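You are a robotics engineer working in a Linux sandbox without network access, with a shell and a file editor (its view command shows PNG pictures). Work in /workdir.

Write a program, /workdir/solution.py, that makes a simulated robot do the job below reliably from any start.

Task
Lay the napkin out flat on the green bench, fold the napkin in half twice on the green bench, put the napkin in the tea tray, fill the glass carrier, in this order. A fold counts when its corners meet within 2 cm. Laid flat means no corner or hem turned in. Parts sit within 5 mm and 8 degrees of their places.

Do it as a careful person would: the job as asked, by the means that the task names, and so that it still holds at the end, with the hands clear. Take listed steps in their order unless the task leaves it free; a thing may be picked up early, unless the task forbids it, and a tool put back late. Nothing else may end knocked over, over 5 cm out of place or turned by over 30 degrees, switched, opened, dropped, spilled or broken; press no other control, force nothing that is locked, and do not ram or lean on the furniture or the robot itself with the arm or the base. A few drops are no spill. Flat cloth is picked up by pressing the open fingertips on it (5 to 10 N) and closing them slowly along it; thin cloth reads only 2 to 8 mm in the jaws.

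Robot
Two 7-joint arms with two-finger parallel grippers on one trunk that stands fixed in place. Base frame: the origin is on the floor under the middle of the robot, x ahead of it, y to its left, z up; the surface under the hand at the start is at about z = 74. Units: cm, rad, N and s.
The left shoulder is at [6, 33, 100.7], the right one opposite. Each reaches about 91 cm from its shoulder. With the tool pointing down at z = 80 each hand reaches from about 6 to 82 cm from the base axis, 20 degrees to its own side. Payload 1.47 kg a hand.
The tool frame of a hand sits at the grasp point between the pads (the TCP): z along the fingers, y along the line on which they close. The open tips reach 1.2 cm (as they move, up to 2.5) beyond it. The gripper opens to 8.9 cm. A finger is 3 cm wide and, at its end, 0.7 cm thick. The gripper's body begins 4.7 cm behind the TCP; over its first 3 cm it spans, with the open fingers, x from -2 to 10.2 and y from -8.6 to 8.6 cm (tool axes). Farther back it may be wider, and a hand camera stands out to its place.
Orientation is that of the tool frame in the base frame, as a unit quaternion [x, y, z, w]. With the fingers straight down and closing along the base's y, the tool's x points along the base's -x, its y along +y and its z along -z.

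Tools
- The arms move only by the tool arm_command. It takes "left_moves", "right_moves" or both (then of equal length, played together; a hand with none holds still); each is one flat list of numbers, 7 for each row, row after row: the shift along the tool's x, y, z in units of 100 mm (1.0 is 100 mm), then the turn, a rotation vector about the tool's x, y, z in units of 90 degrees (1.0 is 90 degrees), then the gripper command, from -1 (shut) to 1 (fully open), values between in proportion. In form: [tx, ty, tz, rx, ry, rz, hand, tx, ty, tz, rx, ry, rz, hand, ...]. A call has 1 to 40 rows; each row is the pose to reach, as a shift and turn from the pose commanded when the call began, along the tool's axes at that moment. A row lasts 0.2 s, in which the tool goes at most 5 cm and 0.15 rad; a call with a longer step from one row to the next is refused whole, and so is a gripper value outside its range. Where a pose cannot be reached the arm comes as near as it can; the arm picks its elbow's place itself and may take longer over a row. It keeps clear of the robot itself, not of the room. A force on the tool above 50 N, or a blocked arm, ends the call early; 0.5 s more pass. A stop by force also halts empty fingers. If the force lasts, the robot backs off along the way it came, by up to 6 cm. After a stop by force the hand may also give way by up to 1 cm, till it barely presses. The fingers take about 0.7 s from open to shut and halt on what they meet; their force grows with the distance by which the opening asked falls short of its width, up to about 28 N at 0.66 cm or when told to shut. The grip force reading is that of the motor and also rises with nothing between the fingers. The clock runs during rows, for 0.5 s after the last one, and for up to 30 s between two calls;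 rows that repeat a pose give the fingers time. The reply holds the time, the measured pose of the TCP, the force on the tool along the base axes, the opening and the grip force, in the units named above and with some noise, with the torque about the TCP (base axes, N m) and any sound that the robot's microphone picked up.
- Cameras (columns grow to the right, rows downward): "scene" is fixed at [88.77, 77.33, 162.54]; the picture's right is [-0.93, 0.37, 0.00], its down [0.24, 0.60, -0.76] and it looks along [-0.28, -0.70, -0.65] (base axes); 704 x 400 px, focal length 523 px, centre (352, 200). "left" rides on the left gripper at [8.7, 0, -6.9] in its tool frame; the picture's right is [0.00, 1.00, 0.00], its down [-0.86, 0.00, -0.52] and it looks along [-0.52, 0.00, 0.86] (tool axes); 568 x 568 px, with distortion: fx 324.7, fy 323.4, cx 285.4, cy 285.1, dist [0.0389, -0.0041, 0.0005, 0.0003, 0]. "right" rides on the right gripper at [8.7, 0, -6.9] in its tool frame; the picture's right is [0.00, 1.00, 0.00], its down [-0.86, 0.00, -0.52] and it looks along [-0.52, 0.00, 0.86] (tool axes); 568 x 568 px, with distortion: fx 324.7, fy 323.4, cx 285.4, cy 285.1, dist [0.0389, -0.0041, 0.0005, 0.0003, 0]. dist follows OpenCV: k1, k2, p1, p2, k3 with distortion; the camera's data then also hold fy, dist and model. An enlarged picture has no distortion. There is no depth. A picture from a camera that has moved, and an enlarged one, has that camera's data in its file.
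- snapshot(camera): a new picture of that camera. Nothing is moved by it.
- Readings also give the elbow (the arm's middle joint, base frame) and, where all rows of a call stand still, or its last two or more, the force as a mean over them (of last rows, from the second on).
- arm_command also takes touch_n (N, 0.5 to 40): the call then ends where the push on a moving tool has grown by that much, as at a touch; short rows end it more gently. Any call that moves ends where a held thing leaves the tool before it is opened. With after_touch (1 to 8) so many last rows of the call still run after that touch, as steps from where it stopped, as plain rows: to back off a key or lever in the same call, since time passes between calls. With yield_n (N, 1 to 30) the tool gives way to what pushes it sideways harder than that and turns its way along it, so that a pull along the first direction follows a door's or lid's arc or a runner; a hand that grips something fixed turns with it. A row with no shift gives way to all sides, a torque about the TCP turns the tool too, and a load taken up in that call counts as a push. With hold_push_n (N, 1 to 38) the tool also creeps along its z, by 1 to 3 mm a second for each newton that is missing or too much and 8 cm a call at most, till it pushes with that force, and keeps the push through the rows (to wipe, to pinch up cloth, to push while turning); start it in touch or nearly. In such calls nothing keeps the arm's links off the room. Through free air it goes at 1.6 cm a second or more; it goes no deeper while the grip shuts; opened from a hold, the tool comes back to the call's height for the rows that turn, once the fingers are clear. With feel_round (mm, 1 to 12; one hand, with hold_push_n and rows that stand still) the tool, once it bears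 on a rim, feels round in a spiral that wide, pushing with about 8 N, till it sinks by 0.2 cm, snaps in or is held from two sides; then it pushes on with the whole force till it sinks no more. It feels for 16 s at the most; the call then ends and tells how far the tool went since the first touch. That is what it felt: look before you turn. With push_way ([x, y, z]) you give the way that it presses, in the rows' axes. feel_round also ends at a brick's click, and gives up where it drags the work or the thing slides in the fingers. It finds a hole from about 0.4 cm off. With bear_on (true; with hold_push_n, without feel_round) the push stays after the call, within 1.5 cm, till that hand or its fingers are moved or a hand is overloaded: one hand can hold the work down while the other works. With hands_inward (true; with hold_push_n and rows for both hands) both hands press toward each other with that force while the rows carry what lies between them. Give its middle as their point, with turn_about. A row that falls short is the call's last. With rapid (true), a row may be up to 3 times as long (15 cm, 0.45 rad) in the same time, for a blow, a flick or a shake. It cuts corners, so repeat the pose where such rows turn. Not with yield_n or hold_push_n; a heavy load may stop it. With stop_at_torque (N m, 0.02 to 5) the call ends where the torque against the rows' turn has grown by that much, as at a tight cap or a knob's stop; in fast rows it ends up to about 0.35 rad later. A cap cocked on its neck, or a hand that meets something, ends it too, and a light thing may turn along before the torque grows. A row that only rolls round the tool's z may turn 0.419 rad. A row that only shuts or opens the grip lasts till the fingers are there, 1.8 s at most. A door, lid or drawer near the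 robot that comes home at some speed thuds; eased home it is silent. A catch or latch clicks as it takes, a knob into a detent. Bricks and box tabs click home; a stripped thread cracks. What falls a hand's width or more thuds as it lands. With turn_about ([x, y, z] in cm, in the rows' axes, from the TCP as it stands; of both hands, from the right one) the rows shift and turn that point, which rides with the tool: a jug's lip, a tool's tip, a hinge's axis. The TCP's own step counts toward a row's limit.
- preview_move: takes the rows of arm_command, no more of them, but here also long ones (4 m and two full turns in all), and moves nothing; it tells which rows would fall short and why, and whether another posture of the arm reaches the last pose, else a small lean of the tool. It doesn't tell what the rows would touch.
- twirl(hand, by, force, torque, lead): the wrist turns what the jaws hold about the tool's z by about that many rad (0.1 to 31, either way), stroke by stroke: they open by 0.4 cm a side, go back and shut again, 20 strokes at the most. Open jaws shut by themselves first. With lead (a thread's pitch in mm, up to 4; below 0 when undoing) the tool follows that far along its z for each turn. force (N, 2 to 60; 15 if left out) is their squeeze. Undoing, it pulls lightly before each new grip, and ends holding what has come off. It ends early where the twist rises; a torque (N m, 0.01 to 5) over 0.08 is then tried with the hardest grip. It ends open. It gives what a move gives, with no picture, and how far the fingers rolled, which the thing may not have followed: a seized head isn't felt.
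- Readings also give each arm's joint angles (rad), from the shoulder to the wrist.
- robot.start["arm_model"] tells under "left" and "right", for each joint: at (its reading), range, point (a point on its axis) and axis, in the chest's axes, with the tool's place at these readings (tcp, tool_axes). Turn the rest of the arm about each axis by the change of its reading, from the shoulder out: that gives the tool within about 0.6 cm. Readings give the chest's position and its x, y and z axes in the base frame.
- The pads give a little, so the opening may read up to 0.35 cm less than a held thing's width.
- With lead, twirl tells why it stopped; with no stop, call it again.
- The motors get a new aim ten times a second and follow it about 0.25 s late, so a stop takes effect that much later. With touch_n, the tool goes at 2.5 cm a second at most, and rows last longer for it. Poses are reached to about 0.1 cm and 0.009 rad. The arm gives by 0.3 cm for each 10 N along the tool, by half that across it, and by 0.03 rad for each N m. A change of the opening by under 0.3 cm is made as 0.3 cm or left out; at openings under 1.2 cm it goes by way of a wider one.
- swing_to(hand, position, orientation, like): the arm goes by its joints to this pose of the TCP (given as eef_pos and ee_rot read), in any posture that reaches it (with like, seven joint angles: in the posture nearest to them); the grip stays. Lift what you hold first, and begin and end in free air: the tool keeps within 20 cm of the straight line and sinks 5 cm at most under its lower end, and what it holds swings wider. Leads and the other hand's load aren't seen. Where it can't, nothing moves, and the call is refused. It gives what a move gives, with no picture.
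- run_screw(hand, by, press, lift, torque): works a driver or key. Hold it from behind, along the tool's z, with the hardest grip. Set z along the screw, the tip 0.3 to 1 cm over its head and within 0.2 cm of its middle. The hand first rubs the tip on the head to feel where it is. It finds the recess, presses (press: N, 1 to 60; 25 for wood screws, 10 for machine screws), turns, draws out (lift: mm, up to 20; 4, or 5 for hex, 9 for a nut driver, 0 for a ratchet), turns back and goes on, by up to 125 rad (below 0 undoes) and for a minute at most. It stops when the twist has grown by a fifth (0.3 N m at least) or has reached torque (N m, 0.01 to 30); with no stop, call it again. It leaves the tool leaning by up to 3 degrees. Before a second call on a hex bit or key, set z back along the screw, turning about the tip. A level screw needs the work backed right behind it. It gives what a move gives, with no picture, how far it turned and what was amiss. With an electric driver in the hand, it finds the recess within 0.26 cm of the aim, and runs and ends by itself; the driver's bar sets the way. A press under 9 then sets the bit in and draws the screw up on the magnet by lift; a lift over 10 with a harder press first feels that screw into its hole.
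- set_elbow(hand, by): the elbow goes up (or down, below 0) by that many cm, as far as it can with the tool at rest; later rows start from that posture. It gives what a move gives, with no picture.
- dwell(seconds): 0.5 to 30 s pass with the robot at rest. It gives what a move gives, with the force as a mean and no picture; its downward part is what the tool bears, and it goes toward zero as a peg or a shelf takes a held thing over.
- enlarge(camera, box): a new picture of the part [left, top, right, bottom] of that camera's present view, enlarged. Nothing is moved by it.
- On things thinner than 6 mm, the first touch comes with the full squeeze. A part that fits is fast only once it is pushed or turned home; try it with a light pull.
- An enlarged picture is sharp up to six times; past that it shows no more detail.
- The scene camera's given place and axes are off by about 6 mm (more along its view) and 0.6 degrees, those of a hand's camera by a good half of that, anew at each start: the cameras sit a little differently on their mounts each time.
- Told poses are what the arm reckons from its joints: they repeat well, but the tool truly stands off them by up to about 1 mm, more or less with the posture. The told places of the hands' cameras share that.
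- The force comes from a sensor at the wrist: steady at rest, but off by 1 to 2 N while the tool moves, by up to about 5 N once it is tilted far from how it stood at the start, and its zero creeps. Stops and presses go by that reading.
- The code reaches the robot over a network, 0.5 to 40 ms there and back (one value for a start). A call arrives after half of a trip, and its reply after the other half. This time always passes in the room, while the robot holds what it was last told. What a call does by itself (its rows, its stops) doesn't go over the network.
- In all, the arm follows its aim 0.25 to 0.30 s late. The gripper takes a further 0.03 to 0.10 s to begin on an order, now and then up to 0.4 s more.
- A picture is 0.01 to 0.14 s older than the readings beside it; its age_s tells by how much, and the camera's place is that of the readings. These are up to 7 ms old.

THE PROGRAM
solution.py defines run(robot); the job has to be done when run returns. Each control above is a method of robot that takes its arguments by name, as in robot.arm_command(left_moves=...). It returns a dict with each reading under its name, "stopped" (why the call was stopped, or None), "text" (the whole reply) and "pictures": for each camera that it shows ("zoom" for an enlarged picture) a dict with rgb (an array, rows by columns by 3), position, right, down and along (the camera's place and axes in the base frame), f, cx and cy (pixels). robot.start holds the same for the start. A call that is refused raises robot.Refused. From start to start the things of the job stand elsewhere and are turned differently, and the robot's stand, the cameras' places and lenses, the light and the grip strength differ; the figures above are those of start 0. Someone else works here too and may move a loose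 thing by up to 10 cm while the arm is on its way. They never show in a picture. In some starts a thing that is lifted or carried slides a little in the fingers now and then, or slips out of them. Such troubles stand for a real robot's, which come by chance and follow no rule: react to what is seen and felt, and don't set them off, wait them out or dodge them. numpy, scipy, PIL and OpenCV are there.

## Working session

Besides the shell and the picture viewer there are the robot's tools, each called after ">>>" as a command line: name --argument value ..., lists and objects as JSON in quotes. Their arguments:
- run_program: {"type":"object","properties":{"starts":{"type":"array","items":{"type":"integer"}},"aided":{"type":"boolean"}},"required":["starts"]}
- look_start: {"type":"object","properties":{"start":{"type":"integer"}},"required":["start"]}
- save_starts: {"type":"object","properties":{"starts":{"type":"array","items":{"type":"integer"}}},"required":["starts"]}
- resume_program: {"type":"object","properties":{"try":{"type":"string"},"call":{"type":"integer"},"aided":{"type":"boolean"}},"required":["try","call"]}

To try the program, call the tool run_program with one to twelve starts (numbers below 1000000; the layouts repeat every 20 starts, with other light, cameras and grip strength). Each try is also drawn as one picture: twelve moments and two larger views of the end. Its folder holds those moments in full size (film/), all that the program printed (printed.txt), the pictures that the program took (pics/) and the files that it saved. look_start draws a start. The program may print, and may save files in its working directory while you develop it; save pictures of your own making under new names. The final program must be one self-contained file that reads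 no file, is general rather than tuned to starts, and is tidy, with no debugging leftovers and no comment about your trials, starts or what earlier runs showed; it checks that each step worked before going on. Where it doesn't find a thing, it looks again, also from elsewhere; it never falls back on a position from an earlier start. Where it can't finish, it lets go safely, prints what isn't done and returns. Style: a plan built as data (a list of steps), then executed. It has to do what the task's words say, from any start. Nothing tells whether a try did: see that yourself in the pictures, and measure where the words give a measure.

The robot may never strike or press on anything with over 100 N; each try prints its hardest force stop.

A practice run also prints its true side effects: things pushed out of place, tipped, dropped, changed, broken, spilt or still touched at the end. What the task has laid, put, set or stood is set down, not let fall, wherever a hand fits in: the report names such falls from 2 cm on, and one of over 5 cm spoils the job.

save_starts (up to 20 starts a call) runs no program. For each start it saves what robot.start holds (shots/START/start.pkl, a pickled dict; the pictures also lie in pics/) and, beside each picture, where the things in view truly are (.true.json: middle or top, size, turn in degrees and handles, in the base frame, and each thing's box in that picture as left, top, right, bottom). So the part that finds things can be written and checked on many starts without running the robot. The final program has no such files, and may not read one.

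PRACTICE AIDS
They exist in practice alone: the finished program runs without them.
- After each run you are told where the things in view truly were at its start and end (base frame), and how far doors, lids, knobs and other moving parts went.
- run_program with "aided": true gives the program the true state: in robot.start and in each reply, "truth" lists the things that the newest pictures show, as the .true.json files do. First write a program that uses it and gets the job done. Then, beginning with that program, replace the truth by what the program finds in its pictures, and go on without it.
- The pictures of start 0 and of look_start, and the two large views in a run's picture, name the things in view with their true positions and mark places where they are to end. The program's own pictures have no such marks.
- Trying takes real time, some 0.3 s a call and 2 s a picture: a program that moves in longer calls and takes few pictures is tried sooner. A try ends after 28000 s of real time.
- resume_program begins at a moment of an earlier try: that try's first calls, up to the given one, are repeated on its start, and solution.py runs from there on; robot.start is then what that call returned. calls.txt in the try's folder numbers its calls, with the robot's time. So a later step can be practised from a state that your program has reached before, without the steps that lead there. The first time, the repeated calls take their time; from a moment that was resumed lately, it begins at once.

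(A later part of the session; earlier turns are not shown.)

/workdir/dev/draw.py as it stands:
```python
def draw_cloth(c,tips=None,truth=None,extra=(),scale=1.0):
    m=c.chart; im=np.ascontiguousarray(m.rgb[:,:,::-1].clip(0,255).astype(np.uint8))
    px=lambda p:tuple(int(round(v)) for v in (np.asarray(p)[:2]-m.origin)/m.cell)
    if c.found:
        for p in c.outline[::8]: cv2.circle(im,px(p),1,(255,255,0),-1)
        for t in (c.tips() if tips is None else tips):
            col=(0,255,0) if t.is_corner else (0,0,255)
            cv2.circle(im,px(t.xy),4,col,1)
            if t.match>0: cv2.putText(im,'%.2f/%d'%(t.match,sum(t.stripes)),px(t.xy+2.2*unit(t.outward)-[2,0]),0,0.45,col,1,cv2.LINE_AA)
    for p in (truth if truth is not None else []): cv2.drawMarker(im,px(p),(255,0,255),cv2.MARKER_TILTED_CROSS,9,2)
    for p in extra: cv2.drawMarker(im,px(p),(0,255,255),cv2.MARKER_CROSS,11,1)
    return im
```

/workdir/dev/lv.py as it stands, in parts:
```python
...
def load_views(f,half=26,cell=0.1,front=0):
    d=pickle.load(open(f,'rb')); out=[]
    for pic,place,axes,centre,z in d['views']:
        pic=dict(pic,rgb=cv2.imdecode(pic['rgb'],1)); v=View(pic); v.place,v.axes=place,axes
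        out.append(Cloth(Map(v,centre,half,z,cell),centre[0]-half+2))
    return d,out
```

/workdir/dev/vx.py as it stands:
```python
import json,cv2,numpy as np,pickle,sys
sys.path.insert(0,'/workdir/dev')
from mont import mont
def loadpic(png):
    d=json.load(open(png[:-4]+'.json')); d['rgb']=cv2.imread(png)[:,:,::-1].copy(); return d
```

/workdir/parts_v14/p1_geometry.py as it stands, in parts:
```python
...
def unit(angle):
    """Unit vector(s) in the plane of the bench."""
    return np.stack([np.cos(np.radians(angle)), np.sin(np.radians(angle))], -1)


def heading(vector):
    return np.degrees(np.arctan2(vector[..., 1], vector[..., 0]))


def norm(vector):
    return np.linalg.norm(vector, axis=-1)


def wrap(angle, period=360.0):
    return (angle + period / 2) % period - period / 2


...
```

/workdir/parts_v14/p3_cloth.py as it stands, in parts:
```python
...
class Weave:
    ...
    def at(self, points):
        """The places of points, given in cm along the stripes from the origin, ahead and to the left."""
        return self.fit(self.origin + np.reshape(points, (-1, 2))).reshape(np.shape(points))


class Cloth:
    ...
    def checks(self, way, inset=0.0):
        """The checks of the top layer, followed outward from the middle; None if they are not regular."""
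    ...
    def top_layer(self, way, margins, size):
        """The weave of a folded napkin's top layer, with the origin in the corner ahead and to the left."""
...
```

```bash
cd /workdir && cat parts/pa_glasses.py dev/x22.py dev/dbg.py dev/f4.py dev/s2.py
```

```text
# ---------------------------------------------------------------- filling the carrier
GRIP_HEIGHT = GLASS_RIM - 0.6       # height of the TCP when it holds a standing glass
SEAT = 0.4                          # a glass stands this much higher in the carrier
CARRY = GRIP_HEIGHT + 18.0          # at this height the glass is clear of the carrier's handle


class Loader:
    """Stands the glasses in the rings of the carrier."""

    def __init__(self, arms, bench):
        self.arms, self.bench = arms, bench
        self.taken = None           # the hand that has a glass, and its pose where it took it

    def grip_pose(self, hand, xy, lean, opening, posts, liked):
        """The cheapest pose round a glass at xy, with its price; it is inf if there is none."""
        best = (np.inf, None)
        for yaw in bearing(hand, xy) + np.arange(30, 331, 6):
            pose = Pose(*xy, GRIP_HEIGHT + abs(lean) / 18, yaw, *(lean * unit(yaw)), opening)
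            if within_reach(hand, pose) and within_reach(hand, pose.but(z=pose.z + 6)):
                room = clearance(pose.but(z=pose.z + SEAT), posts)
                price = 3 * max(0.0, 1.2 - room) + abs(yaw - liked) / 200 + norm(xy - SHOULDER[hand][:2]) / 50
                if room > 0.15 and price < best[0]:
                    best = (price, pose)
        return best

    def choose(self):
        """The hand, glass and ring for the next move, and the poses at the glass and at the ring."""
        bench, rings = self.bench, ring_places(self.bench.carrier)
        if not bench.glasses:
            raise Moved("no glass was found standing on the bench")
        ring = max(set(range(4)) - bench.filled, key=lambda ring: rings[ring][0])
        for lean, hand in itertools.product((0, -6, 6, -12, 12, -18, 18, -24, 24), HANDS):
            price, place = self.grip_pose(hand, rings[ring], lean, 6.3, bench.posts(), 180)
            if place is not None:
                price, pick, glass = min(((*self.grip_pose(hand, glass, lean, 7.2, bench.posts(glass), place.yaw),
                                           glass) for glass in bench.glasses), key=lambda entry: entry[0])
                if pick is not None:
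                    return hand, glass, ring, pick, place
        raise Failure("no glass and ring are both in reach")

    def load_glass(self):
        hand, glass, ring, pick, place = self.choose()
        trace("glass", hand, glass, ring, pick.numbers, place.numbers)  # DBG
        self.take(hand, glass, pick)
        self.stand(hand, ring, place)

    def make_room(self):
        """Set aside the glasses that the swinging napkin could catch, and the carrier if it leaves no room."""
        bench = self.bench
        for _ in range(6):
            spot = (*bench.free_spot(), NAPKIN / 2)
            glass = min(bench.glasses, key=lambda glass: square_distance(glass, *spot), default=None)
            room = square_distance(ring_places(bench.carrier), *spot).min() - FLOOR_RADIUS
            trace("rooms", spot, room, [square_distance(g, *spot) - 3 for g in bench.glasses])  # DBG
            if glass is not None and square_distance(glass, *spot) < GLASS_RADIUS + 6.5:
                self.shift_glass(glass)
            elif room < 2.1:
                self.shift_carrier(min(8.0, 2 * (2.9 - room)))
            else:
                return

    def shift_carrier(self, length):
        """Lift the carrier by its handle, set it down farther to the left and look where it stands."""
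        arms, bench, carrier = self.arms, self.bench, self.bench.carrier
        glasses, rings = np.reshape(bench.glasses, (-1, 2)), ring_places(carrier)
        shift = max(length * unit(np.arange(30, 121, 10)), key=lambda shift: 0.3 * shift[1]
                    + min(8.5, norm(rings[:, None] + shift - glasses).min(initial=8.5)))
        pose = Pose(*carrier[:2], HANDLE_TOP - 0.3, 90 + wrap(carrier[2], 90), grip=6.0)
        if not arms.travel({"left": pose.raised(8)}) or self.lower("left", pose, 4) > 0.4:
            raise Moved("the hand did not get round the carrier's handle")
        pose = pose.but(grip=0.0)
        arms.move({"left": pose})
        trace("   handle", arms.width("left"), shift)  # DBG
        if arms.holds("left"):
            goal = pose.but(xy=pose.xy + shift)
            arms.move({"left": pose.raised(0.6)}, {"left": goal.raised(0.6)}, {"left": goal.raised(-0.1)},
                      step=0.5, touch_n=8)
        self.release("left")
        seen = find_carrier(bench.view("left", carrier[:2] + shift, 28, [150, 90]), carrier[:2] + shift, 20)
        trace("   carrier", seen)  # DBG
        if seen is None:
            raise Moved("the carrier is not where it was set down")
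        bench.note_carrier(seen)

    def shift_glass(self, glass):
        """Stand a glass on the nearest free place beyond the others."""
        arms, bench = self.arms, self.bench
        posts = bench.posts(glass)
        places = [place for shift in itertools.product(range(-12, 25, 2), range(12, 40, 2))
                  if (place := glass + shift)[0] > bench.front + 6 and 40 < norm(place - SHOULDER["left"][:2]) < 60
                  and (norm(posts[:, :2] - place) - posts[:, 2]).min() > 8]
        price, pose = self.grip_pose("left", glass, 0, 7.2, posts, 90)
        if pose is None or not places:
            raise Failure("a glass stands in the napkin's way")
        goal = pose.but(xy=min(places, key=lambda place: norm(place - glass)), z=pose.z - 0.5, grip=0.0)
        self.take("left", glass, pose)
        if not arms.travel({"left": self.over("left", goal)}) or self.lower("left", goal, 3) > 2.8:
            raise Failure("a glass could not be set aside")
        self.check_grip("left")
        self.release("left")
        bench.glasses.append(goal.xy)

    def over(self, hand, pose):
        return leant_to_reach(hand, pose.but(z=CARRY))

    def lower(self, hand, pose, touch):
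        """Go straight down to a pose till something is felt. Returns how far above it the hand stopped."""
        self.arms.move({hand: pose.but(z=pose.z + 6)}, {hand: pose}, step=1.0, touch_n=touch)
        return self.arms.pose(hand).z - pose.z

    def rise(self, hand):
        pose = self.arms.pose(hand)
        self.arms.move({hand: pose.but(z=max(pose.z, GRIP_HEIGHT + 6))}, {hand: self.over(hand, pose)}, step=2.5)

    def take(self, hand, glass, pose):
        """Look at a glass with the hand turned as it will grip it, so that the camera's errors cancel; lift it."""
        arms, bench = self.arms, self.bench
        seen = find_glasses(bench.view(hand, glass, 30, [pose.yaw, 180]), glass, 8)
        trace("   seen", seen)  # DBG
        if not any(norm(place - glass) < 1.2 for place in seen):
            raise Moved("a glass is no longer where it stood")
        pose = pose.but(xy=min(seen, key=lambda place: norm(place - glass)))
        if not arms.travel({hand: self.over(hand, pose)}) or self.lower(hand, pose, 4) > 0.4:
            raise Failure("the hand did not get round the glass")
        arms.move({hand: pose.but(grip=0.0)})
        self.taken = hand, pose
        trace("   gripped", arms.width(hand), arms.pose(hand).z)  # DBG
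        if not 4.7 < arms.width(hand) < 5.9:
            raise Failure("the glass was not gripped")
        bench.glasses = [other for other in bench.glasses if other is not glass]
        self.rise(hand)

    def check_grip(self, hand):
        trace("   carrying", self.arms.width(hand), self.arms.force(hand))  # DBG
        if self.arms.width(hand) < 4.5:
            raise Moved("a glass slipped from the fingers")

    def stand(self, hand, ring, pose):
        """Lower the glass into a ring till it stands on the carrier's floor, and let it go."""
        arms, bench = self.arms, self.bench
        self.check_grip(hand)
        carrier = find_carrier(bench.view(hand, bench.carrier[:2], 35, [pose.yaw, 180]), bench.carrier[:2], 20)
        trace("   carrier", carrier)  # DBG
        if carrier is None or not bench.note_carrier(carrier):
            raise Moved("the carrier is no longer where it stood")
        pose = pose.but(xy=ring_places(bench.carrier)[ring], z=pose.z + SEAT - 0.6, grip=0.0)
        if not arms.travel({hand: self.over(hand, pose)}):
            raise Failure("the hand did not get over the carrier")
        short = self.lower(hand, pose, 3)
        trace("   lowered", short, arms.force(hand), arms.pose(hand).xy - pose.xy)  # DBG
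        self.check_grip(hand)
        if short > 2.8:
            raise Failure("a glass did not go into its ring")
        self.release(hand)
        bench.filled.add(ring)

    def release(self, hand):
        self.arms.move({hand: self.arms.pose(hand).but(grip=6.3), "rows": 3})
        self.taken = None
        self.rise(hand)

    def give_up(self):
        """Stand a glass that is still held back where it came from."""
        if self.taken:
            hand, pose = self.taken
            if self.arms.holds(hand) and self.arms.pose(hand).z > pose.z + 0.5:
                self.rise(hand)
                pose = pose.but(z=pose.z - 0.5, grip=0.0)
                self.arms.travel({hand: self.over(hand, pose)})
                self.lower(hand, pose, 3)
            self.release(hand)


def gap_now(n):
    C=own(); return np.sort(norm(C[:,None]-C)[np.triu_indices(4,1)])[n]
def run(robot):
    global LEAD
    v=int(os.getcwd().split('start')[-1]); robot=Spy(robot); rnd=random.Random(v); EXP['until']=430
    arms=Arms(robot); bench=Bench(arms); S=Spreader(arms,bench); F=Folder(arms,bench,S); L=Loader(arms,bench); fails=0
    while fails<6 and DBG['t']<EXP['until']:
        try:
            if not bench.known: bench.survey()
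            LEAD=(0.25,rnd.choice([-0.15,0.1])); EXP.update(shift1=LEAD[0],shift2=LEAD[1]); trace('EXP',EXP)
            L.make_room(); S.lay_flat(); trace('DONE lay_flat'); trace('FLAT',0,own().tolist())
            F.fold_once(); F.look_at_strip()
            if gap_now(1)>2.0 and DBG['t']<300: trace('UNFOLD strip'); F.open_strip(); continue
            F.fold_again(); F.look_at_stack()
            if gap_now(5)<3.0: F.put_in_tray(); F.look_at_stack()
            if DBG['t']>EXP['until']-90: break
            trace('UNFOLD stack'); F.open_stack()
        except Failure as e:
            trace('FAIL',e); fails+=1; L.give_up(); S.fingers.give_up(); S.held={}
            if isinstance(e,Moved): bench.known=False
        except Exception as e:
            import traceback; trace('FAIL EXC',traceback.format_exc()); fails+=3; S.fingers.give_up(); S.held={}
import time as _time, pickle as _pickle
np.set_printoptions(precision=2,suppress=True,linewidth=220)
_T0=_time.time(); DBG={'n':0,'robot':None,'truth':None,'t':0,'call':0}
def trace(*a):
    import re
    line=' '.join(['%.0f'%DBG['t']]+[str(v) for v in a])
    line=re.sub(r'np.float\d+\(([^)]*)\)',r'\1',line).replace('array(','').replace('])',']').replace("'",'')
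    line=re.sub(r'(\d\.\d\d)\d+',r'\1',re.sub(r' +',' ',line)).replace('[ ','[').replace(' ,',',').replace(' ]',']')
    with open('log.txt','a') as f: print(line,file=f)
def truth(name='napkin'):
    return [t for t in DBG['truth'] or [] if t['name']==name]
def own():
    t=truth(); return np.array(t[0]['own_corners']) if t else None
def trace_move(arms,goal):
    r=arms.reading; DBG['t']=r['time_s']
    odd=[l[:200] for l in r['text'].split('\n') if 'short' in l or 'sound' in l]
    with open('moves.txt','a') as f:
        print(DBG['call'],'%.1f'%r['time_s'],'real %.0f'%(_time.time()-_T0),*[f"{h[0]} {arms.pose(h).numbers[:6].round(1)} w{arms.width(h)} F{r[h+'_wrist_force']} J{np.degrees(r[h+'_joint angles']).round().astype(int)}" for h in goal],r['stopped'] or '',*odd,file=f)
    if odd or r['stopped'] and not ('as was asked' in r['stopped'] and min(g.z for g in goal.values())>100): trace('   !!',(r['stopped'] or '')[:90],*odd,*[g.numbers for g in goal.values()])
def trace_truth(tag):
    t=truth()
    if t: trace(tag,'call',DBG['call'],'truth',t[0]['own_corners'],t[0]['lies_open'],t[0]['top_z'])
def save(im,tag):
    DBG['n']+=1; cv2.putText(im,'%d %s t%.0f c%d'%(DBG['n'],tag,DBG['t'],DBG['call']),(4,im.shape[0]-6),0,0.5,(255,255,255),1,cv2.LINE_AA); cv2.imwrite('d%02d_%s.jpg'%(DBG['n'],tag),im)
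def trace_cloth(c,tag='top',extra=()):
    save(draw_cloth(c,truth=own(),extra=extra),tag)
    if tag=='top': trace_truth('   seen area %.0f whole %s'%(c.area,c.found and c.whole))
class Spy:
    def __init__(s,robot): s._r=robot; s.Refused=robot.Refused; s.start=robot.start; DBG['truth']=robot.start.get('truth'); DBG['t']=robot.start.get('time_s',0)
    def __getattr__(s,k):
        def call(**kw):
            DBG['call']+=1
            o=getattr(s._r,k)(**kw)
            if o.get('truth'):
                names={t['name'] for t in o['truth']}
                for t in o['truth']:
                    old=[u for u in DBG.setdefault('seen',[]) if u['name']==t['name']]
                    if t['name']!='napkin' and 'centre' in t and not any(norm(np.subtract(u['centre'],t['centre']))<0.7 for u in old):
                        if len(old)>=(4 if 'glass' == t['name'][-5:] else 1) and t['centre'][2]<81: trace('   MOVED',t['name'],t['centre'],t.get('tilt'),'call',DBG['call'])
                        DBG['seen'].append(t)
                DBG['truth']=o['truth']+[t for t in DBG['truth'] or [] if t['name'] not in names]
            return o
        return call
def trace_gaps(tag):
    C=own()
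    if C is None: return
    D=norm(C[:,None]-C)
    trace(tag,'call',DBG['call'],C.tolist(),truth()[0]['lies_open'],truth()[0]['top_z'],'pairs',np.sort(D[np.triu_indices(4,1)])[[0,1,5]])
def trace_fold(tag,c,way):
    trace_gaps(tag); trace('   frame',*c.frame(way),'area %.3f'%(c.area/NAPKIN**2),'mid',[t['centre'] for t in truth()])
    save(draw_cloth(Cloth(Map(c.chart.view,c.centre,20 if tag=='fold1' else 14,c.chart.z,cell=0.08 if tag=='fold1' else 0.056)),tips=[],truth=own()),tag)
def dump_views(tag,cloths,way,margins=None):
    DBG['v']=DBG.get('v',0)+1
    _pickle.dump(dict(tag=tag,way=way,margins=margins,exp=dict(EXP),t=DBG['t'],own=own(),truth=truth(),views=[({**c.chart.view.picture,'rgb':cv2.imencode('.png',c.chart.view.picture['rgb'])[1]},c.chart.view.place,c.chart.view.axes,c.centre,c.chart.z) for c in cloths]),open('views%02d_%s.pkl'%(DBG['v'],tag),'wb'))
# stages of fold 2, corners labelled To Ti Bi Bo from the FLAT line; along = toward the free ends (+y), across = +x
import sys,re,glob,numpy as np,ast
np.set_printoptions(precision=1,suppress=True,linewidth=200,floatmode='fixed',sign=' ')
def C_of(l):
    m=re.search(r'\[\[.*?\]\]',l); return np.array(ast.literal_eval(m.group(0)))
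for d in sorted(sum([glob.glob(g) for g in sys.argv[1:]],[])):
    o=None;st={}
    for l in open(d+'/log.txt'):
        w=l.split()
        if len(w)<2: continue
        if w[1]=='EXP': exp=re.findall(r'shift\d: ([-\d.]+)',l)
        if w[1]=='FLAT':
            C=C_of(l)[:,:2]; C=C-C.mean(0); o=[(C@v).argmax() for v in ((1,1),(-1,1),(-1,-1),(1,-1))]; st={}; n=0
        if o is None or '[[' not in l: continue
        if w[1]=='hung' and w[2]=='way': way=float(w[3])
        if w[1] in('fold1','gathered','shut','hung','landed','fold2','up','tray') and 'pairs' in l:
            C=C_of(l[l.index('call'):])[o]
            if w[1]=='fold1': print(d[5:],w[0],exp,'fold1 in-out L',(C[1]-C[0])[:2],'R',(C[2]-C[3])[:2]); n=1; C1=C
            elif n and w[1] in('gathered','shut'): print('     %-8s'%w[1],'L',(C[1]-C[0])[:2],'R',(C[2]-C[3])[:2],'moved To',(C[0]-C1[0])[:2],'Bo',(C[3]-C1[3])[:2],l[l.index(w[1])+len(w[1]):l.index('call')])
            elif n and w[1] in ('hung','up'): print('     %-8s'%w[1],'z',C[:,2]-C[0,2],'x',C[:,0]-C[0,0],'y',C[:,1]-C[0,1])
            elif n:
                u=np.array([np.cos(np.radians(way+180)),np.sin(np.radians(way+180))]); v=np.array([u[1],-u[0]]); P=(C-C[0])[:,:2]
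                print('     %-8s'%w[1],'along',P@u,'across',P@v,'gap',l.split('pairs')[1].split()[-1].strip(']'))
        if w[1]=='UNFOLD': o=None
import sys,re,glob,ast
import numpy as np
for f in sorted(glob.glob('/workdir/runs/'+sys.argv[1]+'/log.txt')):
    out=[]
    for l in open(f):
        w=l.split(); t=w[0]
        if len(w)<2: continue
        if w[1]=='seen': out.append('[%s]'%w[-2])
        elif w[1]=='worst': out.append('e%.1f%s'%(float(w[-2]),'' if w[-1]=='True' else '?'))
        elif w[1]=='weave':
            s='s%.1f'%max(float(x) for x in re.findall(r'-?\d+\.\d*',l.split('corners')[1]))
            if s!=out[-1]: out.append(s)
        elif w[1]=='skew': out.append('k%.1f'%float(w[2]))
        elif w[1]=='REMEDY': out.append({'lay_anew':'','unroll':'UNR','square_up':'SQ','unshear':'SH','draw_aside':'ASIDE','None':''}[w[2]]+('!' if w[3]=='2' else ''))
        elif w[1]=='holds': out.append('%s:%s%s'%(t,w[4],w[3].split('.')[0] if w[3]!='None' else ''))
        elif w[1]=='lifted' and min(ast.literal_eval(l.split('lifted ')[1]) or [1])<=0.1: out.append('miss'+l.split('lifted ')[1].strip().replace(' ',''))
        elif w[1]=='kite': out.append('kite')
        elif w[1]=='DONE': out.append('\n   %s FLAT'%t)
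        elif w[1] in('fold1','fold2','tray') and 'pairs' in l: out.append('%s=%s'%(w[1],l.split('pairs [')[1].split()[1 if w[1]=='fold1' else 2].strip(']')))
        elif w[1] in('UNFOLD','FAIL','MOVED','STEP') and not (w[1]=='MOVED' and int(t)<70): out.append('\n   '+l.strip()[:90]+' ')
        elif w[1]=='!!': out.append('!!')
    print(f.split('/')[-2],re.sub(' +',' ',' '.join(out)).replace('] ',']'))
```

```bash
cd /workdir && cat dev/lv.py dev/e1.py dev/build.py; python3 dev/f4.py 'runs/076*' | cut -c1-170; ls runs/*/views*_strip.pkl | wc -l; ls runs/*/views*_stack.pkl | wc -l; ls runs/*/views*_tray.pkl | wc -l
```

```text
exec(open('/workdir/dev/load.py').read())
import pickle
def trace(*a): pass
def load_views(f,half=26,cell=0.1,front=0):
    d=pickle.load(open(f,'rb')); out=[]
    for pic,place,axes,centre,z in d['views']:
        pic=dict(pic,rgb=cv2.imdecode(pic['rgb'],1)); v=View(pic); v.place,v.axes=place,axes
        out.append(Cloth(Map(v,centre,half,z,cell),centre[0]-half+2))
    return d,out
exec(open('/workdir/dev/lv.py').read())
ims=[]
for f in sorted(glob.glob('/workdir/runs/'+sys.argv[1])):
    d,cs=load_views(f,16); C=d['own']; way=d['way']+90
    if norm(C[:,None]-C).max()>4.5: continue
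    for c in cs:
        best=None
        for m in itertools.product((0.46,2.89),repeat=2):
            w=c.top_layer(way,np.array(m),np.array([16.3,16.3]))
            if w is None: break
            p=w.at((0,0)); e=norm(C[:,:2]-p)
            if best is None or e.min()<best[0]: best=(e.min(),e.argmin(),m,w,p)
        if best is None: print(f[-35:],'none'); continue
        print(f[-35:],'err %.2f own %d'%best[:2],best[2],len(best[3].found),best[4]-C[best[1],:2],'gap %.2f'%norm(C[:,None]-C).max())
        g=np.r_[np.linspace((0,0),(-14,0),15),np.linspace((0,0),(0,-14),15)]
    if best: ims.append(draw_cloth(c,tips=[],truth=C,extra=best[3].at(g)))
while len(ims)%5: ims.append(0*ims[0])
cv2.imwrite('/workdir/viz/a.jpg',np.vstack([np.hstack(ims[i:i+5]) for i in range(0,len(ims),5)]))
import sys,glob,re
# build.py final | build.py dev [extra.py]
src=''.join(open(f).read() for f in sorted(glob.glob('/workdir/parts/p*.py')))
if sys.argv[1]=='final':
    src='\n'.join(l for l in src.split('\n') if not l.endswith('# DBG')).rstrip()+'\n'
else:
    src+=open('/workdir/dev/draw.py').read()+open('/workdir/dev/dbg.py').read()+''.join(open(f).read() for f in sys.argv[2:])
compile(src,'s','exec'); open('/workdir/solution.py','w').write(src); print(len(src.split('\n')),'lines')
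076_start122 216 ['0.25', '-0.15'] fold1 in-out L [ 0.0  0.1] R [-2.2 -2.8]
076_start122 321 ['0.25', '0.1'] fold1 in-out L [-0.1  0.4] R [ 0.1 -0.2]
     gathered L [-0.1  0.5] R [ 0.1 -0.5] moved To [-0.1 -2.3] Bo [ 0.3  2.7]  [(1.68, 10.9), (1.76, 10.5)] 
     shut     L [-0.1  0.5] R [ 0.0 -1.1] moved To [-0.3 -2.7] Bo [-0.2  3.0]  [0.76, 0.28] 
     hung     z [ 0.0 -0.6 -2.1 -0.4] x [ 0.0  0.7 -1.0 -0.9] y [ 0.0  0.3 -2.5 -3.2]
     landed   along [ 0.0  0.8  0.8 -1.3] across [ 0.0 -0.1 -3.5 -2.9] gap 3.61
     fold2    along [ 0.0  0.8  0.5 -1.4] across [ 0.0 -0.1 -3.8 -2.9] gap 3.85
076_start125 257 ['0.25', '-0.15'] fold1 in-out L [-0.2 -0.4] R [-0.1 -0.9]
     gathered L [ 0.0 -0.2] R [-0.2 -1.2] moved To [-0.2 -2.5] Bo [ 0.9  3.2]  [(1.73, 10.3), (1.79, 9.1)] 
     shut     L [ 0.1 -0.1] R [-0.3 -1.5] moved To [-1.0 -3.1] Bo [ 0.2  3.7]  [0.24, 0.67] 
     hung     z [ 0.0 -0.2  0.2  2.1] x [ 0.0  0.2  1.3  2.6] y [ 0.0 -0.1 -1.2 -1.0]
     landed   along [ 0.0  0.3 -0.3 -2.6] across [ 0.0 -0.2  0.5  1.7] gap 3.49
     fold2    along [ 0.0  0.3 -0.4 -2.7] across [ 0.0 -0.2  0.5  1.7] gap 3.59
076_start128 250 ['0.25', '-0.15'] fold1 in-out L [-0.5  1.2] R [ 1.6 -3.2]
076_start128 451 ['0.25', '0.1'] fold1 in-out L [-0.8 -0.6] R [ 1.6 -1.1]
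     gathered L [-0.4 -0.5] R [ 1.6 -1.1] moved To [ 0.3 -2.4] Bo [ 0.7  2.8]  [(1.68, 9.4), (1.85, 8.9)] 
     shut     L [-0.6 -0.2] R [ 0.9 -1.8] moved To [ 0.2 -3.0] Bo [ 0.4  2.8]  [0.28, 0.28] 
     hung     z [ 0.0  0.4 -2.4  0.5] x [ 0.0 -0.3 -1.7 -1.7] y [ 0.0 -0.6 -2.7 -3.6]
     landed   along [ 0.0 -0.3  0.0 -0.7] across [ 0.0 -0.4 -2.1 -1.7] gap 2.18
     fold2    along [ 0.0 -0.1  0.1 -0.5] across [ 0.0 -0.5 -2.1 -1.7] gap 2.19
     gathered L [-0.5  0.1] R [-0.4  0.6] moved To [  0.6 -10.3] Bo [-0.2 22.9]  [(2.07, 14.8)] 
     shut     L [-0.5 -0.1] R [-0.3  0.6] moved To [  0.0 -11.1] Bo [-0.8 21.5]  [0.87] 
     up       z [ 0.0 -0.3 -1.4  0.5] x [ 0.0 -0.1 -1.2 -0.8] y [ 0.0 -0.5 -3.2 -2.0]
     landed   along [ 0.0 -0.4  0.9 -2.1] across [ 0.0 -0.5 -1.1 -1.3] gap 3.01
     tray     along [ 0.0 -0.5  0.7 -2.2] across [ 0.0 -0.4 -1.0 -1.2] gap 2.91
076_start129 260 ['0.25', '0.1'] fold1 in-out L [-2.3  0.9] R [ 0.0  1.1]
076_start129 374 ['0.25', '-0.15'] fold1 in-out L [-2.5  0.8] R [ 0.3  0.1]
     gathered L [-2.4  0.8] R [ 0.3  0.2] moved To [ 0.0 -2.5] Bo [ 0.4  2.5]  [(1.68, 9.4), (1.84, 10.5)] 
     shut     L [-2.6  1.1] R [ 0.2  0.1] moved To [ 0.1 -2.7] Bo [-0.4  2.7]  [0.24, 0.27] 
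     hung     z [ 0.0 -1.5 -0.2  0.6] x [ 0.0 -2.3  0.4  0.2] y [ 0.0 -0.1 -3.1 -3.8]
     landed   along [ 0.0  1.5 -0.3 -2.2] across [ 0.0 -2.9 -0.3 -0.2] gap 4.58
     fold2    along [ 0.0  1.9 -0.2 -2.1] across [ 0.0 -2.7 -0.3 -0.5] gap 4.57
076_start131 235 ['0.25', '0.1'] fold1 in-out L [ 0.9  1.0] R [ 0.1  0.6]
     gathered L [ 0.9  1.0] R [-0.1  0.4] moved To [ 0.5 -2.4] Bo [ 0.7  2.6]  [(1.6, 9.4), (1.8, 8.1)] 
     shut     L [ 0.7  1.3] R [-0.3  0.1] moved To [ 0.9 -3.4] Bo [ 0.2  3.2]  [0.56, 0.28] 
     hung     z [ 0.0 -1.8 -1.6 -1.2] x [ 0.0  0.4 -1.3 -0.6] y [ 0.0 -2.3 -4.1 -5.0]
     landed   along [ 0.0  1.5  1.2  0.6] across [ 0.0 -0.7 -2.4 -1.6] gap 2.69
     fold2    along [ 0.0  1.5  1.3  0.7] across [ 0.0 -0.8 -2.4 -1.6] gap 2.74
     gathered L [-0.7  1.5] R [-0.8  0.6] moved To [  1.8 -10.7] Bo [  0.1  23.5]  [(1.8, 12.6)] 
     shut     L [-0.6  1.4] R [-0.7  0.7] moved To [  1.5 -10.5] Bo [-0.2 23.5]  [1.04] 
     up       z [ 0.0 -1.5 -2.2 -2.9] x [ 0.0 -0.4 -2.0 -2.2] y [ 0.0 -0.2 -1.1 -1.3]
     landed   along [ 0.0  0.7  0.5  0.5] across [ 0.0 -0.4 -1.9 -1.6] gap 1.97
     tray     along [ 0.0  1.0  0.6  0.6] across [ 0.0 -0.7 -2.3 -1.9] gap 2.4
     gathered L [-0.7  0.9] R [-0.4  0.0] moved To [  9.2 -42.6] Bo [ 7.2 -8.5]  [(1.8, 14.1)] 
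     shut     L [-0.6  0.9] R [-0.5  0.0] moved To [  8.6 -42.3] Bo [ 6.8 -8.2]  [0.44] 
     up       z [ 0.0 -1.5 -1.9 -1.7] x [ 0.0 -0.4 -1.9 -1.1] y [ 0.0 -0.2 -1.4 -1.7]
     landed   along [ 0.0  1.2  1.3  0.9] across [ 0.0 -0.5 -2.2 -1.5] gap 2.57
     fold2    along [ 0.0  1.3  1.4  1.1] across [ 0.0 -0.5 -2.2 -1.6] gap 2.62
076_start132 334 ['0.25', '0.1'] fold1 in-out L [ 0.0 -0.2] R [ 0.2 -1.1]
     gathered L [ 0.0 -0.2] R [ 0.3 -1.2] moved To [-0.7 -2.3] Bo [ 0.4  3.2]  [(1.67, 10.0), (1.76, 8.1)] 
     shut     L [-0.1  0.0] R [ 0.3 -1.4] moved To [-0.8 -2.8] Bo [-1.0  3.2]  [0.27, 0.32] 
     hung     z [ 0.0  0.2 -1.0  0.8] x [ 0.0  1.3  1.1  0.7] y [ 0.0 -0.3 -2.9 -3.8]
     landed   along [ 0.0  0.0  0.7 -1.2] across [ 0.0  0.6  0.2  0.2] gap 1.9
     fold2    along [ 0.0  0.0  1.0 -0.7] across [ 0.0  0.4  0.8  0.9] gap 1.71
     gathered L [ 0.4  0.0] R [-0.1  1.8] moved To [ -2.1 -10.3] Bo [-0.6 22.0]  [(1.97, 12.2)] 
     shut     L [ 1.6 -0.1] R [-0.1  1.8] moved To [ -3.4 -10.8] Bo [-0.6 21.4]  [0.84] 
     up       z [ 0.0 -1.3 -2.2 -0.7] x [ 0.0  0.1  1.1  0.7] y [ 0.0 -0.8 -1.2 -1.7]
     landed   along [ 0.0  0.7  1.5 -0.2] across [ 0.0  0.2  1.1  1.1] gap 2.02
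     tray     along [ 0.0  0.7  1.4 -0.3] across [ 0.0  0.2  1.1  1.1] gap 1.91
076_start134 406 ['0.25', '0.1'] fold1 in-out L [ 0.6  1.1] R [-0.9  0.5]
     gathered L [ 0.6  1.2] R [-0.9  0.5] moved To [ 0.2 -2.4] Bo [ 1.2  2.7]  [(1.61, 10.8), (1.85, 9.9)] 
     shut     L [ 0.5  1.2] R [-0.9  0.3] moved To [-0.4 -2.6] Bo [ 1.4  3.4]  [0.29, 0.29] 
     hung     z [ 0.0 -1.9 -0.7 -0.7] x [ 0.0  0.1  1.7  3.2] y [ 0.0  0.3 -1.4 -1.4]
     landed   along [ 0.0  1.6 -0.1 -0.7] across [ 0.0 -0.6  0.6  2.2] gap 3.68
     fold2    along [ 0.0  1.6 -0.2 -0.7] across [ 0.0 -0.5  0.3  1.9] gap 3.38
076_start136 281 ['0.25', '0.1'] fold1 in-out L [ 0.2  0.7] R [ 0.3  0.0]
     gathered L [ 0.2  0.7] R [ 0.4  0.0] moved To [-0.5 -2.4] Bo [ 0.6  2.4]  [(1.86, 11.8), (1.75, 8.5)] 
     shut     L [ 0.2  0.6] R [-0.1 -0.3] moved To [-0.7 -2.6] Bo [ 0.0  2.9]  [0.57, 0.19] 
     hung     z [ 0.0 -0.9 -2.3 -0.8] x [ 0.0  0.6 -2.9 -0.2] y [ 0.0 -0.4 -0.8 -1.2]
     landed   along [ 0.0  0.9  2.0  0.2] across [ 0.0  0.5 -3.1 -0.2] gap 3.76
     fold2    along [ 0.0  1.0  2.2  0.3] across [ 0.0  0.6 -2.9 -0.2] gap 3.72
076_start137 256 ['0.25', '-0.15'] fold1 in-out L [ 0.1  0.3] R [ 0.1  0.2]
     gathered L [ 0.1  0.3] R [ 0.1  0.2] moved To [-0.3 -2.2] Bo [ 0.8  2.9]  [(1.8, 9.5), (1.76, 8.0)] 
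     shut     L [ 0.0  0.2] R [ 0.2  0.2] moved To [ 0.7 -3.3] Bo [-0.1  2.6]  [0.77, 0.29] 
     hung     z [ 0.0 -0.1 -0.1  0.0] x [ 0.0  1.0 -0.6 -0.7] y [ 0.0  0.1 -2.6 -3.9]
     landed   along [ 0.0  0.2  0.2 -0.6] across [ 0.0  0.5 -2.0 -1.7] gap 2.5
     fold2    along [ 0.0  0.2  0.3 -0.5] across [ 0.0  0.5 -2.1 -1.8] gap 2.61
     gathered L [ 0.5  0.1] R [-0.2  0.8] moved To [  1.0 -10.5] Bo [  0.4  22.9]  [(1.85, 11.4)] 
     shut     L [ 0.6  0.0] R [-0.2  0.6] moved To [  0.9 -11.3] Bo [  0.5  22.3]  [0.44] 
     up       z [ 0.0  0.5  0.0  0.1] x [ 0.0  1.0 -1.2 -1.3] y [ 0.0  0.1 -1.3 -2.4]
     landed   along [ 0.0 -0.8 -0.1 -0.2] across [ 0.0  0.8 -1.2 -1.4] gap 2.28
     tray     along [ 0.0 -0.5  0.1 -0.0] across [ 0.0  0.8 -1.2 -1.4] gap 2.26
     gathered L [ 0.7 -0.6] R [ 0.2  0.1] moved To [  8.1 -48.9] Bo [  7.9 -15.1]  [(1.87, 14.0)] 
     shut     L [ 0.8 -0.7] R [ 0.1  0.0] moved To [  7.8 -48.7] Bo [  7.9 -14.9]  [0.68] 
     up       z [ 0.0  0.6  0.5  0.4] x [ 0.0  1.5 -0.9 -1.2] y [ 0.0 -0.6 -0.9 -1.4]
     landed   along [ 0.0 -0.6 -0.9 -1.7] across [ 0.0  1.7 -0.3 -0.0] gap 2.06
     fold2    along [ 0.0 -0.3 -0.5 -1.1] across [ 0.0  1.3 -0.7 -0.5] gap 2.01
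076_start139 243 ['0.25', '-0.15'] fold1 in-out L [-0.1  0.1] R [-0.4 -0.9]
     gathered L [-0.1  0.2] R [-0.3 -1.4] moved To [ 0.0 -2.4] Bo [ 0.8  3.1]  [(1.72, 9.6), (1.76, 8.8)] 
     shut     L [-0.1  0.2] R [-0.5 -1.7] moved To [ 0.4 -2.9] Bo [ 0.0  3.5]  [0.27, 0.86] 
     hung     z [ 0.0 -2.5 -2.0  1.5] x [ 0.0 -3.3 -5.2 -0.4] y [ 0.0 -4.0 -6.3 -2.6]
     landed   along [ 0.0  3.0  0.7 -3.7] across [ 0.0 -4.8 -6.2  0.7] gap 8.62
     fold2    along [ 0.0  3.4  1.2 -3.5] across [ 0.0 -4.3 -5.9  0.9] gap 8.6
076_start139 424 ['0.25', '0.1'] fold1 in-out L [ 0.0  0.2] R [-0.3 -0.4]
     gathered L [ 0.0  0.2] R [-0.5 -0.6] moved To [-0.7 -2.3] Bo [-0.2  2.5]  [(1.79, 9.2), (1.79, 9.4)] 
     shut     L [-0.4  0.7] R [-1.0 -1.2] moved To [-1.4 -2.7] Bo [-1.4  2.5]  [0.62, 0.2] 
     hung     z [ 0.0 -2.4 -2.4 -0.2] x [ 0.0 -3.2 -7.0 -0.7] y [ 0.0 -0.3 -6.4 -1.1]
     landed   along [ 0.0  4.3 -4.1 -0.2] across [ 0.0 -6.4 -6.9 -0.2] gap 8.44
     fold2    along [ 0.0  4.5 -3.9  0.1] across [ 0.0 -6.0 -6.8 -0.0] gap 8.46
076_start140 389 ['0.25', '-0.15'] fold1 in-out L [ 0.2  0.2] R [-0.3  0.0]
     gathered L [ 0.2  0.2] R [-0.2  0.0] moved To [-0.2 -2.5] Bo [ 0.3  2.6]  [(1.68, 11.4), (1.75, 8.4)] 
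     shut     L [ 0.3  0.2] R [-0.2  0.0] moved To [ 0.2 -3.0] Bo [-0.4  2.7]  [0.33, 0.33] 
     hung     z [ 0.0 -0.3  0.0  0.1] x [ 0.0  0.7 -0.5 -0.3] y [ 0.0 -0.2 -1.0 -1.0]
     landed   along [ 0.0  0.3  0.2 -0.8] across [ 0.0  0.5 -1.1 -0.3] gap 1.6
     fold2    along [ 0.0  0.4  0.4 -0.5] across [ 0.0  0.5 -0.9 -0.2] gap 1.4
     gathered L [ 0.7  0.6] R [-0.8  0.9] moved To [ -0.9 -10.6] Bo [-0.8 22.9]  [(1.75, 11.6)] 
     shut     L [ 0.9  0.9] R [-0.8  0.8] moved To [ -1.1 -11.2] Bo [-0.8 22.8]  [1.07] 
     up       z [ 0.0 -0.9 -4.0 -3.9] x [ 0.0  1.5  0.1  0.8] y [ 0.0 -1.4  2.1  1.6]
     landed   along [  0.0   0.0  11.2  10.7] across [ 0.0  1.4  3.5  3.9] gap 11.71
     tray     along [  0.0   0.2  11.7  11.2] across [ 0.0  1.3  3.7  4.1] gap 12.25
54
33
12
```

```bash
cd /workdir && ls runs/*/views*_strip.pkl | cut -d/ -f2 | cut -d_ -f1 | uniq -c; grep -h -A3 "sides" runs/076_start122/log.txt runs/07[0-5]*/log.txt | head -30; cat dev/load.py
```

```text
     11 053
      1 054
      1 055
      1 056
      1 057
      1 058
      1 059
      1 060
      1 061
      1 062
      1 063
      1 064
      1 065
      1 066
      1 067
      1 068
     12 074
      1 075
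     15 076
321 sides [[49.72, -29.00], [50.76, 4.74]] [33.87 -11.53] [50.75 -12.05] 178.23
321 runway (0.0, [42.69, -18.8]) [42.69 -18.8]
330 gathered [(1.68, 10.9), (1.76, 10.5)] call 181 [[49.9, -26.9, 74.3], [49.8, -26.4, 74.3], [50.7, 1.9, 74.1], [50.6, 2.4, 74.1]] 0.43 77.3 pairs [0.51 0.51 29.31]
332 shut [0.76, 0.28] call 183 [[49.3, -27.2, 74.3], [49.3, -26.1, 74.3], [50.5, 1.5, 74.1], [50.4, 2.0, 74.1]] 0.42 77.2 pairs [0.51 1.1 29.22]
--
556 sides [[48.08, -38.80], [50.38, -4.62]] [32.67 -20.25] [49.87 -21.41] 176.15
556 runway (0.0, [41.4, -27.85]) [41.4 -27.85]
564 gathered [(1.89, 10.0), (1.79, 9.4)] call 317 [[48.8, -36.4, 74.4], [50.1, -8.1, 74.9], [49.8, -7.4, 74.6], [48.1, -35.6, 74.1]] 0.43 76.9 pairs [0.82 1.1 29.02]
570 shut [0.29, 0.29] call 319 [[47.2, -36.6, 74.4], [50.2, -8.8, 74.9], [49.7, -7.6, 74.5], [46.6, -35.8, 74.1]] 0.41 77.1 pairs [1.04 1.36 29.11]
--
153 sides [[50.49, -45.96], [49.98, -12.08]] [33.48 -29.43] [51.49 -29.16] 180.85
153 runway (0.0, [43.19, -36.28]) [43.19 -36.28]
163 gathered [(1.79, 10.3), (1.79, 8.2)] call 97 [[48.1, -12.4, 74.2], [50.8, -42.9, 74.1], [50.7, -43.3, 74.1], [49.9, -14.4, 74.1]] 0.46 76.8 pairs [0.41 2.69 31.01]
165 shut [0.27, 0.23] call 99 [[47.6, -12.6, 74.2], [50.3, -42.9, 74.1], [50.2, -43.2, 74.1], [49.7, -14.9, 74.1]] 0.45 77.3 pairs [0.32 3.12 30.71]
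--
382 sides [[50.88, -46.74], [50.06, -12.77]] [33.17 -30.33] [51.36 -29.89] 181.38
382 runway (0.1, [42.54, -37.1]) [43.03 -37.09]
394 gathered [(1.68, 9.9), (1.72, 9.2)] call 228 [[50.5, -43.9, 74.2], [48.1, -15.2, 74.2], [50.1, -15.7, 74.1], [51.0, -44.4, 74.1]] 0.44 77.1 pairs [0.71 2.06 29.34]
396 shut [1.09, 0.23] call 230 [[49.7, -43.6, 74.2], [48.2, -15.6, 74.2], [50.3, -16.4, 74.1], [50.2, -44.1, 74.1]] 0.42 77.1 pairs [0.71 2.25 28.57]
--
289 sides [[50.24, -44.61], [50.59, -10.07]] [33.21 -26.82] [51.75 -27.01] 179.41
289 runway (0.21, [43., -34.92]) [43.01 -33.92]
299 gathered [(1.59, 9.4), (1.68, 9.0)] call 168 [[48.1, -10.4, 74.3], [50.5, -40.8, 74.1], [51.0, -41.7, 74.3], [50.3, -13.3, 74.4]] 0.46 77.3 pairs [1.05 3.64 31.43]
300 !! stopped in row 1 (right hand): the held thing left the tool; the commanded pose is now the [35.18 -26.95 77.71 -0.35 28.24 -0.09 1.8] [50.86 -26.94 77.41 179.54 -0. -0.34 1.8]
--
367 sides [[49.44, -30.06], [47.87, 3.08]] [32.41 -13.91] [49.38 -13.1] 182.72
367 runway (0.0, [41.83, -20.47]) [41.83 -20.47]
378 gathered [(1.85, 9.7), (1.82, 9.2)] call 213 [[48.1, 1.6, 74.1], [49.1, -27.1, 74.3], [49.9, -27.2, 74.5], [47.5, 1.0, 74.2]] 0.43 76.6 pairs [0.83 0.85 28.86]
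385 shut [0.33, 0.33] call 215 [[48.5, 1.0, 74.2], [48.5, -27.0, 74.3], [49.3, -27.1, 74.5], [47.7, 0.6, 74.2]] 0.42 77.2 pairs [0.83 0.89 28.11]
--
import sys,glob,time; sys.path.insert(0,'/workdir/dev')
from vx import *
for f in sorted(glob.glob('/workdir/parts/p[1-4]*.py'))+['/workdir/dev/draw.py']: exec(compile(open(f).read(),f,'exec'))
np.set_printoptions(precision=2,suppress=True,linewidth=200)
```

```bash
cd /workdir && cat > dev/g1.py <<'EOF'
# material skew of the fold-2 hold line against the across error
exec(open('/workdir/dev/lv.py').read())
import re,ast
def C_of(l):
    m=re.search(r'\[\[.*?\]\]',l); return np.array(ast.literal_eval(m.group(0)))
for d in sorted(sum([glob.glob('/workdir/runs/'+g) for g in sys.argv[1:]],[])):
    V={round(pickle.load(open(f,'rb'))['t']):f for f in glob.glob(d+'/views*_strip.pkl')}
    o=None;S=None
    for l in open(d+'/log.txt'):
        w=l.split()
        if len(w)<2: continue
        if w[1]=='EXP': exp=re.findall(r'shift\d: ([-\d.]+)',l)
        if w[1]=='FLAT':
            C=C_of(l)[:,:2]; C=C-C.mean(0); o=[(C@v).argmax() for v in ((1,1),(-1,1),(-1,-1),(1,-1))]
        if w[1]=='sides' and o is not None:
            n=[float(x) for x in re.findall(r'-?\d+\.\d*',l)]; af,ah,turn=np.array(n[4:6]),np.array(n[6:8]),n[8]
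            f=V.get(int(w[0])) or V.get(int(w[0])+1) or V.get(int(w[0])-1)
            if not f: continue
            dd,cs=load_views(f); m=dd['margins']
            if m is None:
                best=min(((norm(c.top_layer(turn+180,np.array(m),np.array([16.4,33.5])).at((0,0))-dd['own'][o[0],:2]),m) for m in itertools.product((0.46,2.89),repeat=2) for c in cs[:1] if c.checks(turn+180,1.8)),default=None)
                if best is None: continue
                m=np.array(best[1])
            ws=[c.top_layer(turn+180,m,np.array([16.4,33.5])) for c in cs]; ws=[x for x in ws if x]
            if not ws: print(d,'no weave'); continue
            def mat(p):
                g=np.stack(np.meshgrid(np.arange(-18,1,0.1),np.arange(-20,-13,0.05)),-1).reshape(-1,2)
                return np.mean([g[norm(x.at(g)-p).argmin()] for x in ws],0)+(0,16.75)
            S=(mat(af-2.4*unit(turn)),mat(ah+1.2*unit(turn)),m,o)
        if S is None: continue
        if w[1]=='shut': sh=l[l.index('shut')+5:l.index('call')]
        if w[1]=='hung' and w[2]=='way':
            way=float(w[3]); u=unit(way+180); v=np.array([u[1],-u[0]]); H=C_of(l)[o]
        if w[1]=='fold2':
            C=C_of(l)[o]; P=C[:,:2]
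            b=lambda x:(x[2]+x[3]-x[0]-x[1])/2
            print(d[-12:],w[0],S[3],S[2],'L',S[0],'R',S[1],'skew %.2f'%(S[0][1]-S[1][1]),sh,'hung %.1f landed %.1f along %.1f'%(b(H[:,:2]@v),b(P@v),b(P@u)),'outer: %.1f %.1f'%((P[3]-P[0])@v,(P[3]-P[0])@u)); S=None
        if w[1]=='UNFOLD': o=None;S=None
EOF
python3 dev/g1.py '053*' '074*' '076*'
```

```text
Traceback (most recent call last):
  File "/workdir/dev/g1.py", line 16, in <module>
    n=[float(x) for x in re.findall(r'-?\d+\.\d*',l)]; af,ah,turn=np.array(n[4:6]),np.array(n[6:8]),n[8]
                                                                                                    ~^^^
IndexError: list index out of range
```

```bash
cd /workdir && python3 dev/g1.py '074*' '076*'
```

```text
074_start103 594 [np.int64(1), np.int64(2), np.int64(3), np.int64(0)] [0.46 2.89] L [-13.3   0.7] R [0.15 0.93] skew -0.23 [0.29, 0.29]  hung -2.5 landed -3.3 along 1.5 outer: -3.3 2.4
074_start106 189 [np.int64(3), np.int64(0), np.int64(1), np.int64(2)] [2.89 0.46] L [-15.65   0.25] R [-1.2  -0.15] skew 0.40 [0.27, 0.23]  hung 0.4 landed 0.6 along -2.0 outer: -0.5 -1.1
074_start106 423 [np.int64(1), np.int64(2), np.int64(3), np.int64(0)] [0.46 2.89] L [-12.75  -0.67] R [ 0.9  -0.02] skew -0.65 [1.09, 0.23]  hung 1.2 landed 1.3 along -2.0 outer: 3.6 -3.4
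074_start107 327 [np.int64(3), np.int64(0), np.int64(1), np.int64(2)] [2.89 0.46] L [-12.45   0.58] R [0.9  0.48] skew 0.10 [0.67, 0.2]  hung 0.6 landed 0.8 along -1.6 outer: 0.4 -0.6
074_start113 409 [np.int64(3), np.int64(0), np.int64(1), np.int64(2)] [2.89 0.46] L [-14.75   0.83] R [-1.3  0. ] skew 0.83 [0.33, 0.33]  hung -0.4 landed -0.8 along -1.0 outer: 0.9 -0.9
074_start117 217 [np.int64(3), np.int64(0), np.int64(1), np.int64(2)] [2.89 0.46] L [-15.55  -0.22] R [-1.2  -0.45] skew 0.23 [0.28, 0.2]  hung 0.1 landed 0.4 along -2.7 outer: -0.5 -1.9
076_start122 355 [np.int64(2), np.int64(3), np.int64(0), np.int64(1)] [2.89 2.89] L [-14.55  -0.57] R [-1.35  0.3 ] skew -0.88 [0.76, 0.28]  hung -1.2 landed -3.3 along -0.9 outer: -2.9 -1.4
076_start125 290 [np.int64(2), np.int64(3), np.int64(0), np.int64(1)] [2.89 2.89] L [-14.45  -1.02] R [-1.4 -0.5] skew -0.53 [0.24, 0.67]  hung 1.8 landed 1.2 along -1.7 outer: 1.7 -2.7
076_start128 489 [np.int64(2), np.int64(3), np.int64(0), np.int64(1)] [2.89 2.89] L [-14.4  -1.3] R [-1.25 -0.32] skew -0.98 [0.28, 0.28]  hung -1.6 landed -1.7 along -0.1 outer: -1.7 -0.5
076_start129 410 [np.int64(3), np.int64(0), np.int64(1), np.int64(2)] [2.89 0.46] L [-14.7    0.73] R [-1.35 -0.37] skew 1.10 [0.24, 0.27]  hung 1.4 landed 1.0 along -2.1 outer: -0.5 -2.1
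076_start131 268 [np.int64(3), np.int64(0), np.int64(1), np.int64(2)] [2.89 0.46] L [-15.6   0.8] R [-1.3   0.43] skew 0.38 [0.56, 0.28]  hung -1.1 landed -1.6 along 0.2 outer: -1.6 0.7
076_start132 370 [np.int64(2), np.int64(3), np.int64(0), np.int64(1)] [2.89 2.89] L [-14.45  -0.75] R [-1.5  -0.07] skew -0.68 [0.27, 0.32]  hung 0.2 landed 0.7 along 0.2 outer: 0.9 -0.7
076_start134 442 [np.int64(1), np.int64(2), np.int64(3), np.int64(0)] [0.46 2.89] L [-14.    -0.52] R [-0.4 -0.1] skew -0.43 [0.29, 0.29]  hung 2.5 landed 1.3 along -1.3 outer: 1.9 -0.7
076_start136 322 [np.int64(3), np.int64(0), np.int64(1), np.int64(2)] [2.89 0.46] L [-14.65   0.8 ] R [-1.4   0.23] skew 0.58 [0.57, 0.19]  hung -1.7 landed -1.9 along 0.7 outer: -0.2 0.3
076_start137 292 [np.int64(3), np.int64(0), np.int64(1), np.int64(2)] [2.89 0.46] L [-14.85   0.73] R [-1.25 -0.2 ] skew 0.93 [0.77, 0.29]  hung -1.0 landed -2.2 along -0.2 outer: -1.8 -0.5
076_start139 284 [np.int64(2), np.int64(3), np.int64(0), np.int64(1)] [2.89 2.89] L [-14.3   -1.05] R [-1.45 -0.37] skew -0.68 [0.27, 0.86]  hung -1.1 landed -0.4 along -2.9 outer: 0.9 -3.5
076_start139 468 [np.int64(3), np.int64(0), np.int64(1), np.int64(2)] [2.89 0.46] L [-14.7    0.95] R [-1.4  0. ] skew 0.95 [0.62, 0.2]  hung -2.3 landed -0.4 along -4.2 outer: -0.0 0.1
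076_start140 427 [np.int64(3), np.int64(0), np.int64(1), np.int64(2)] [2.89 0.46] L [-14.75   0.55] R [-1.35 -0.25] skew 0.80 [0.33, 0.33]  hung -0.7 landed -0.8 along -0.3 outer: -0.2 -0.5
```

```bash
cd /workdir && cat > dev/g2.py <<'EOF'
exec(open('/workdir/dev/lv.py').read())
ims=[]
for f in sys.argv[1:]:
    d,cs=load_views(f,20,0.06); c=cs[0]
    w=c.top_layer(d['way']+180,d['margins'],np.array([16.4,33.5]))
    g=np.r_[np.linspace((0,-16.75),(-16,-16.75),17),np.linspace((0,0),(-16,0),17),np.linspace((0,-33.5),(-16,-33.5),17),np.linspace((0,0),(0,-33.5),20)]
    ims.append(draw_cloth(c,tips=[],truth=d['own'],extra=w.at(g)))
    for c in cs:
        w=c.top_layer(d['way']+180,d['margins'],np.array([16.4,33.5]))
        a=w.at([(0,0),(0,-33.5),(0,-16.75),(-14,-16.75),(-14,0),(-14,-33.5)]); h=heading(a[0]-a[1])
        print(f,d['margins'],'mid',wrap(h-heading(a[2]-a[3])-90),'left',wrap(h-heading(a[0]-a[4])-90),'right',wrap(h-heading(a[1]-a[5])-90))
cv2.imwrite('/workdir/viz/a.jpg',np.hstack(ims))
EOF
ls runs/076_start1{37,32,40,22}/views*strip*; python3 dev/g2.py runs/076_start137/views01_strip.pkl runs/076_start132/views01_strip.pkl
```

```text
runs/076_start122/views01_strip.pkl
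runs/076_start122/views02_strip.pkl
runs/076_start132/views01_strip.pkl
runs/076_start137/views01_strip.pkl
runs/076_start140/views01_strip.pkl
runs/076_start137/views01_strip.pkl [2.89 0.46] mid -3.700247924820644 left -3.730184694454323 right -1.1455208353815465
runs/076_start137/views01_strip.pkl [2.89 0.46] mid -3.6329252537441334 left -4.086535581602931 right -1.1491632696194074
runs/076_start132/views01_strip.pkl [2.89 2.89] mid 2.867707858070048 left 0.9968096555256807 right 4.144210365487879
runs/076_start132/views01_strip.pkl [2.89 2.89] mid 2.8942385958251577 left 1.0515963268267114 right 4.232807803909566
```

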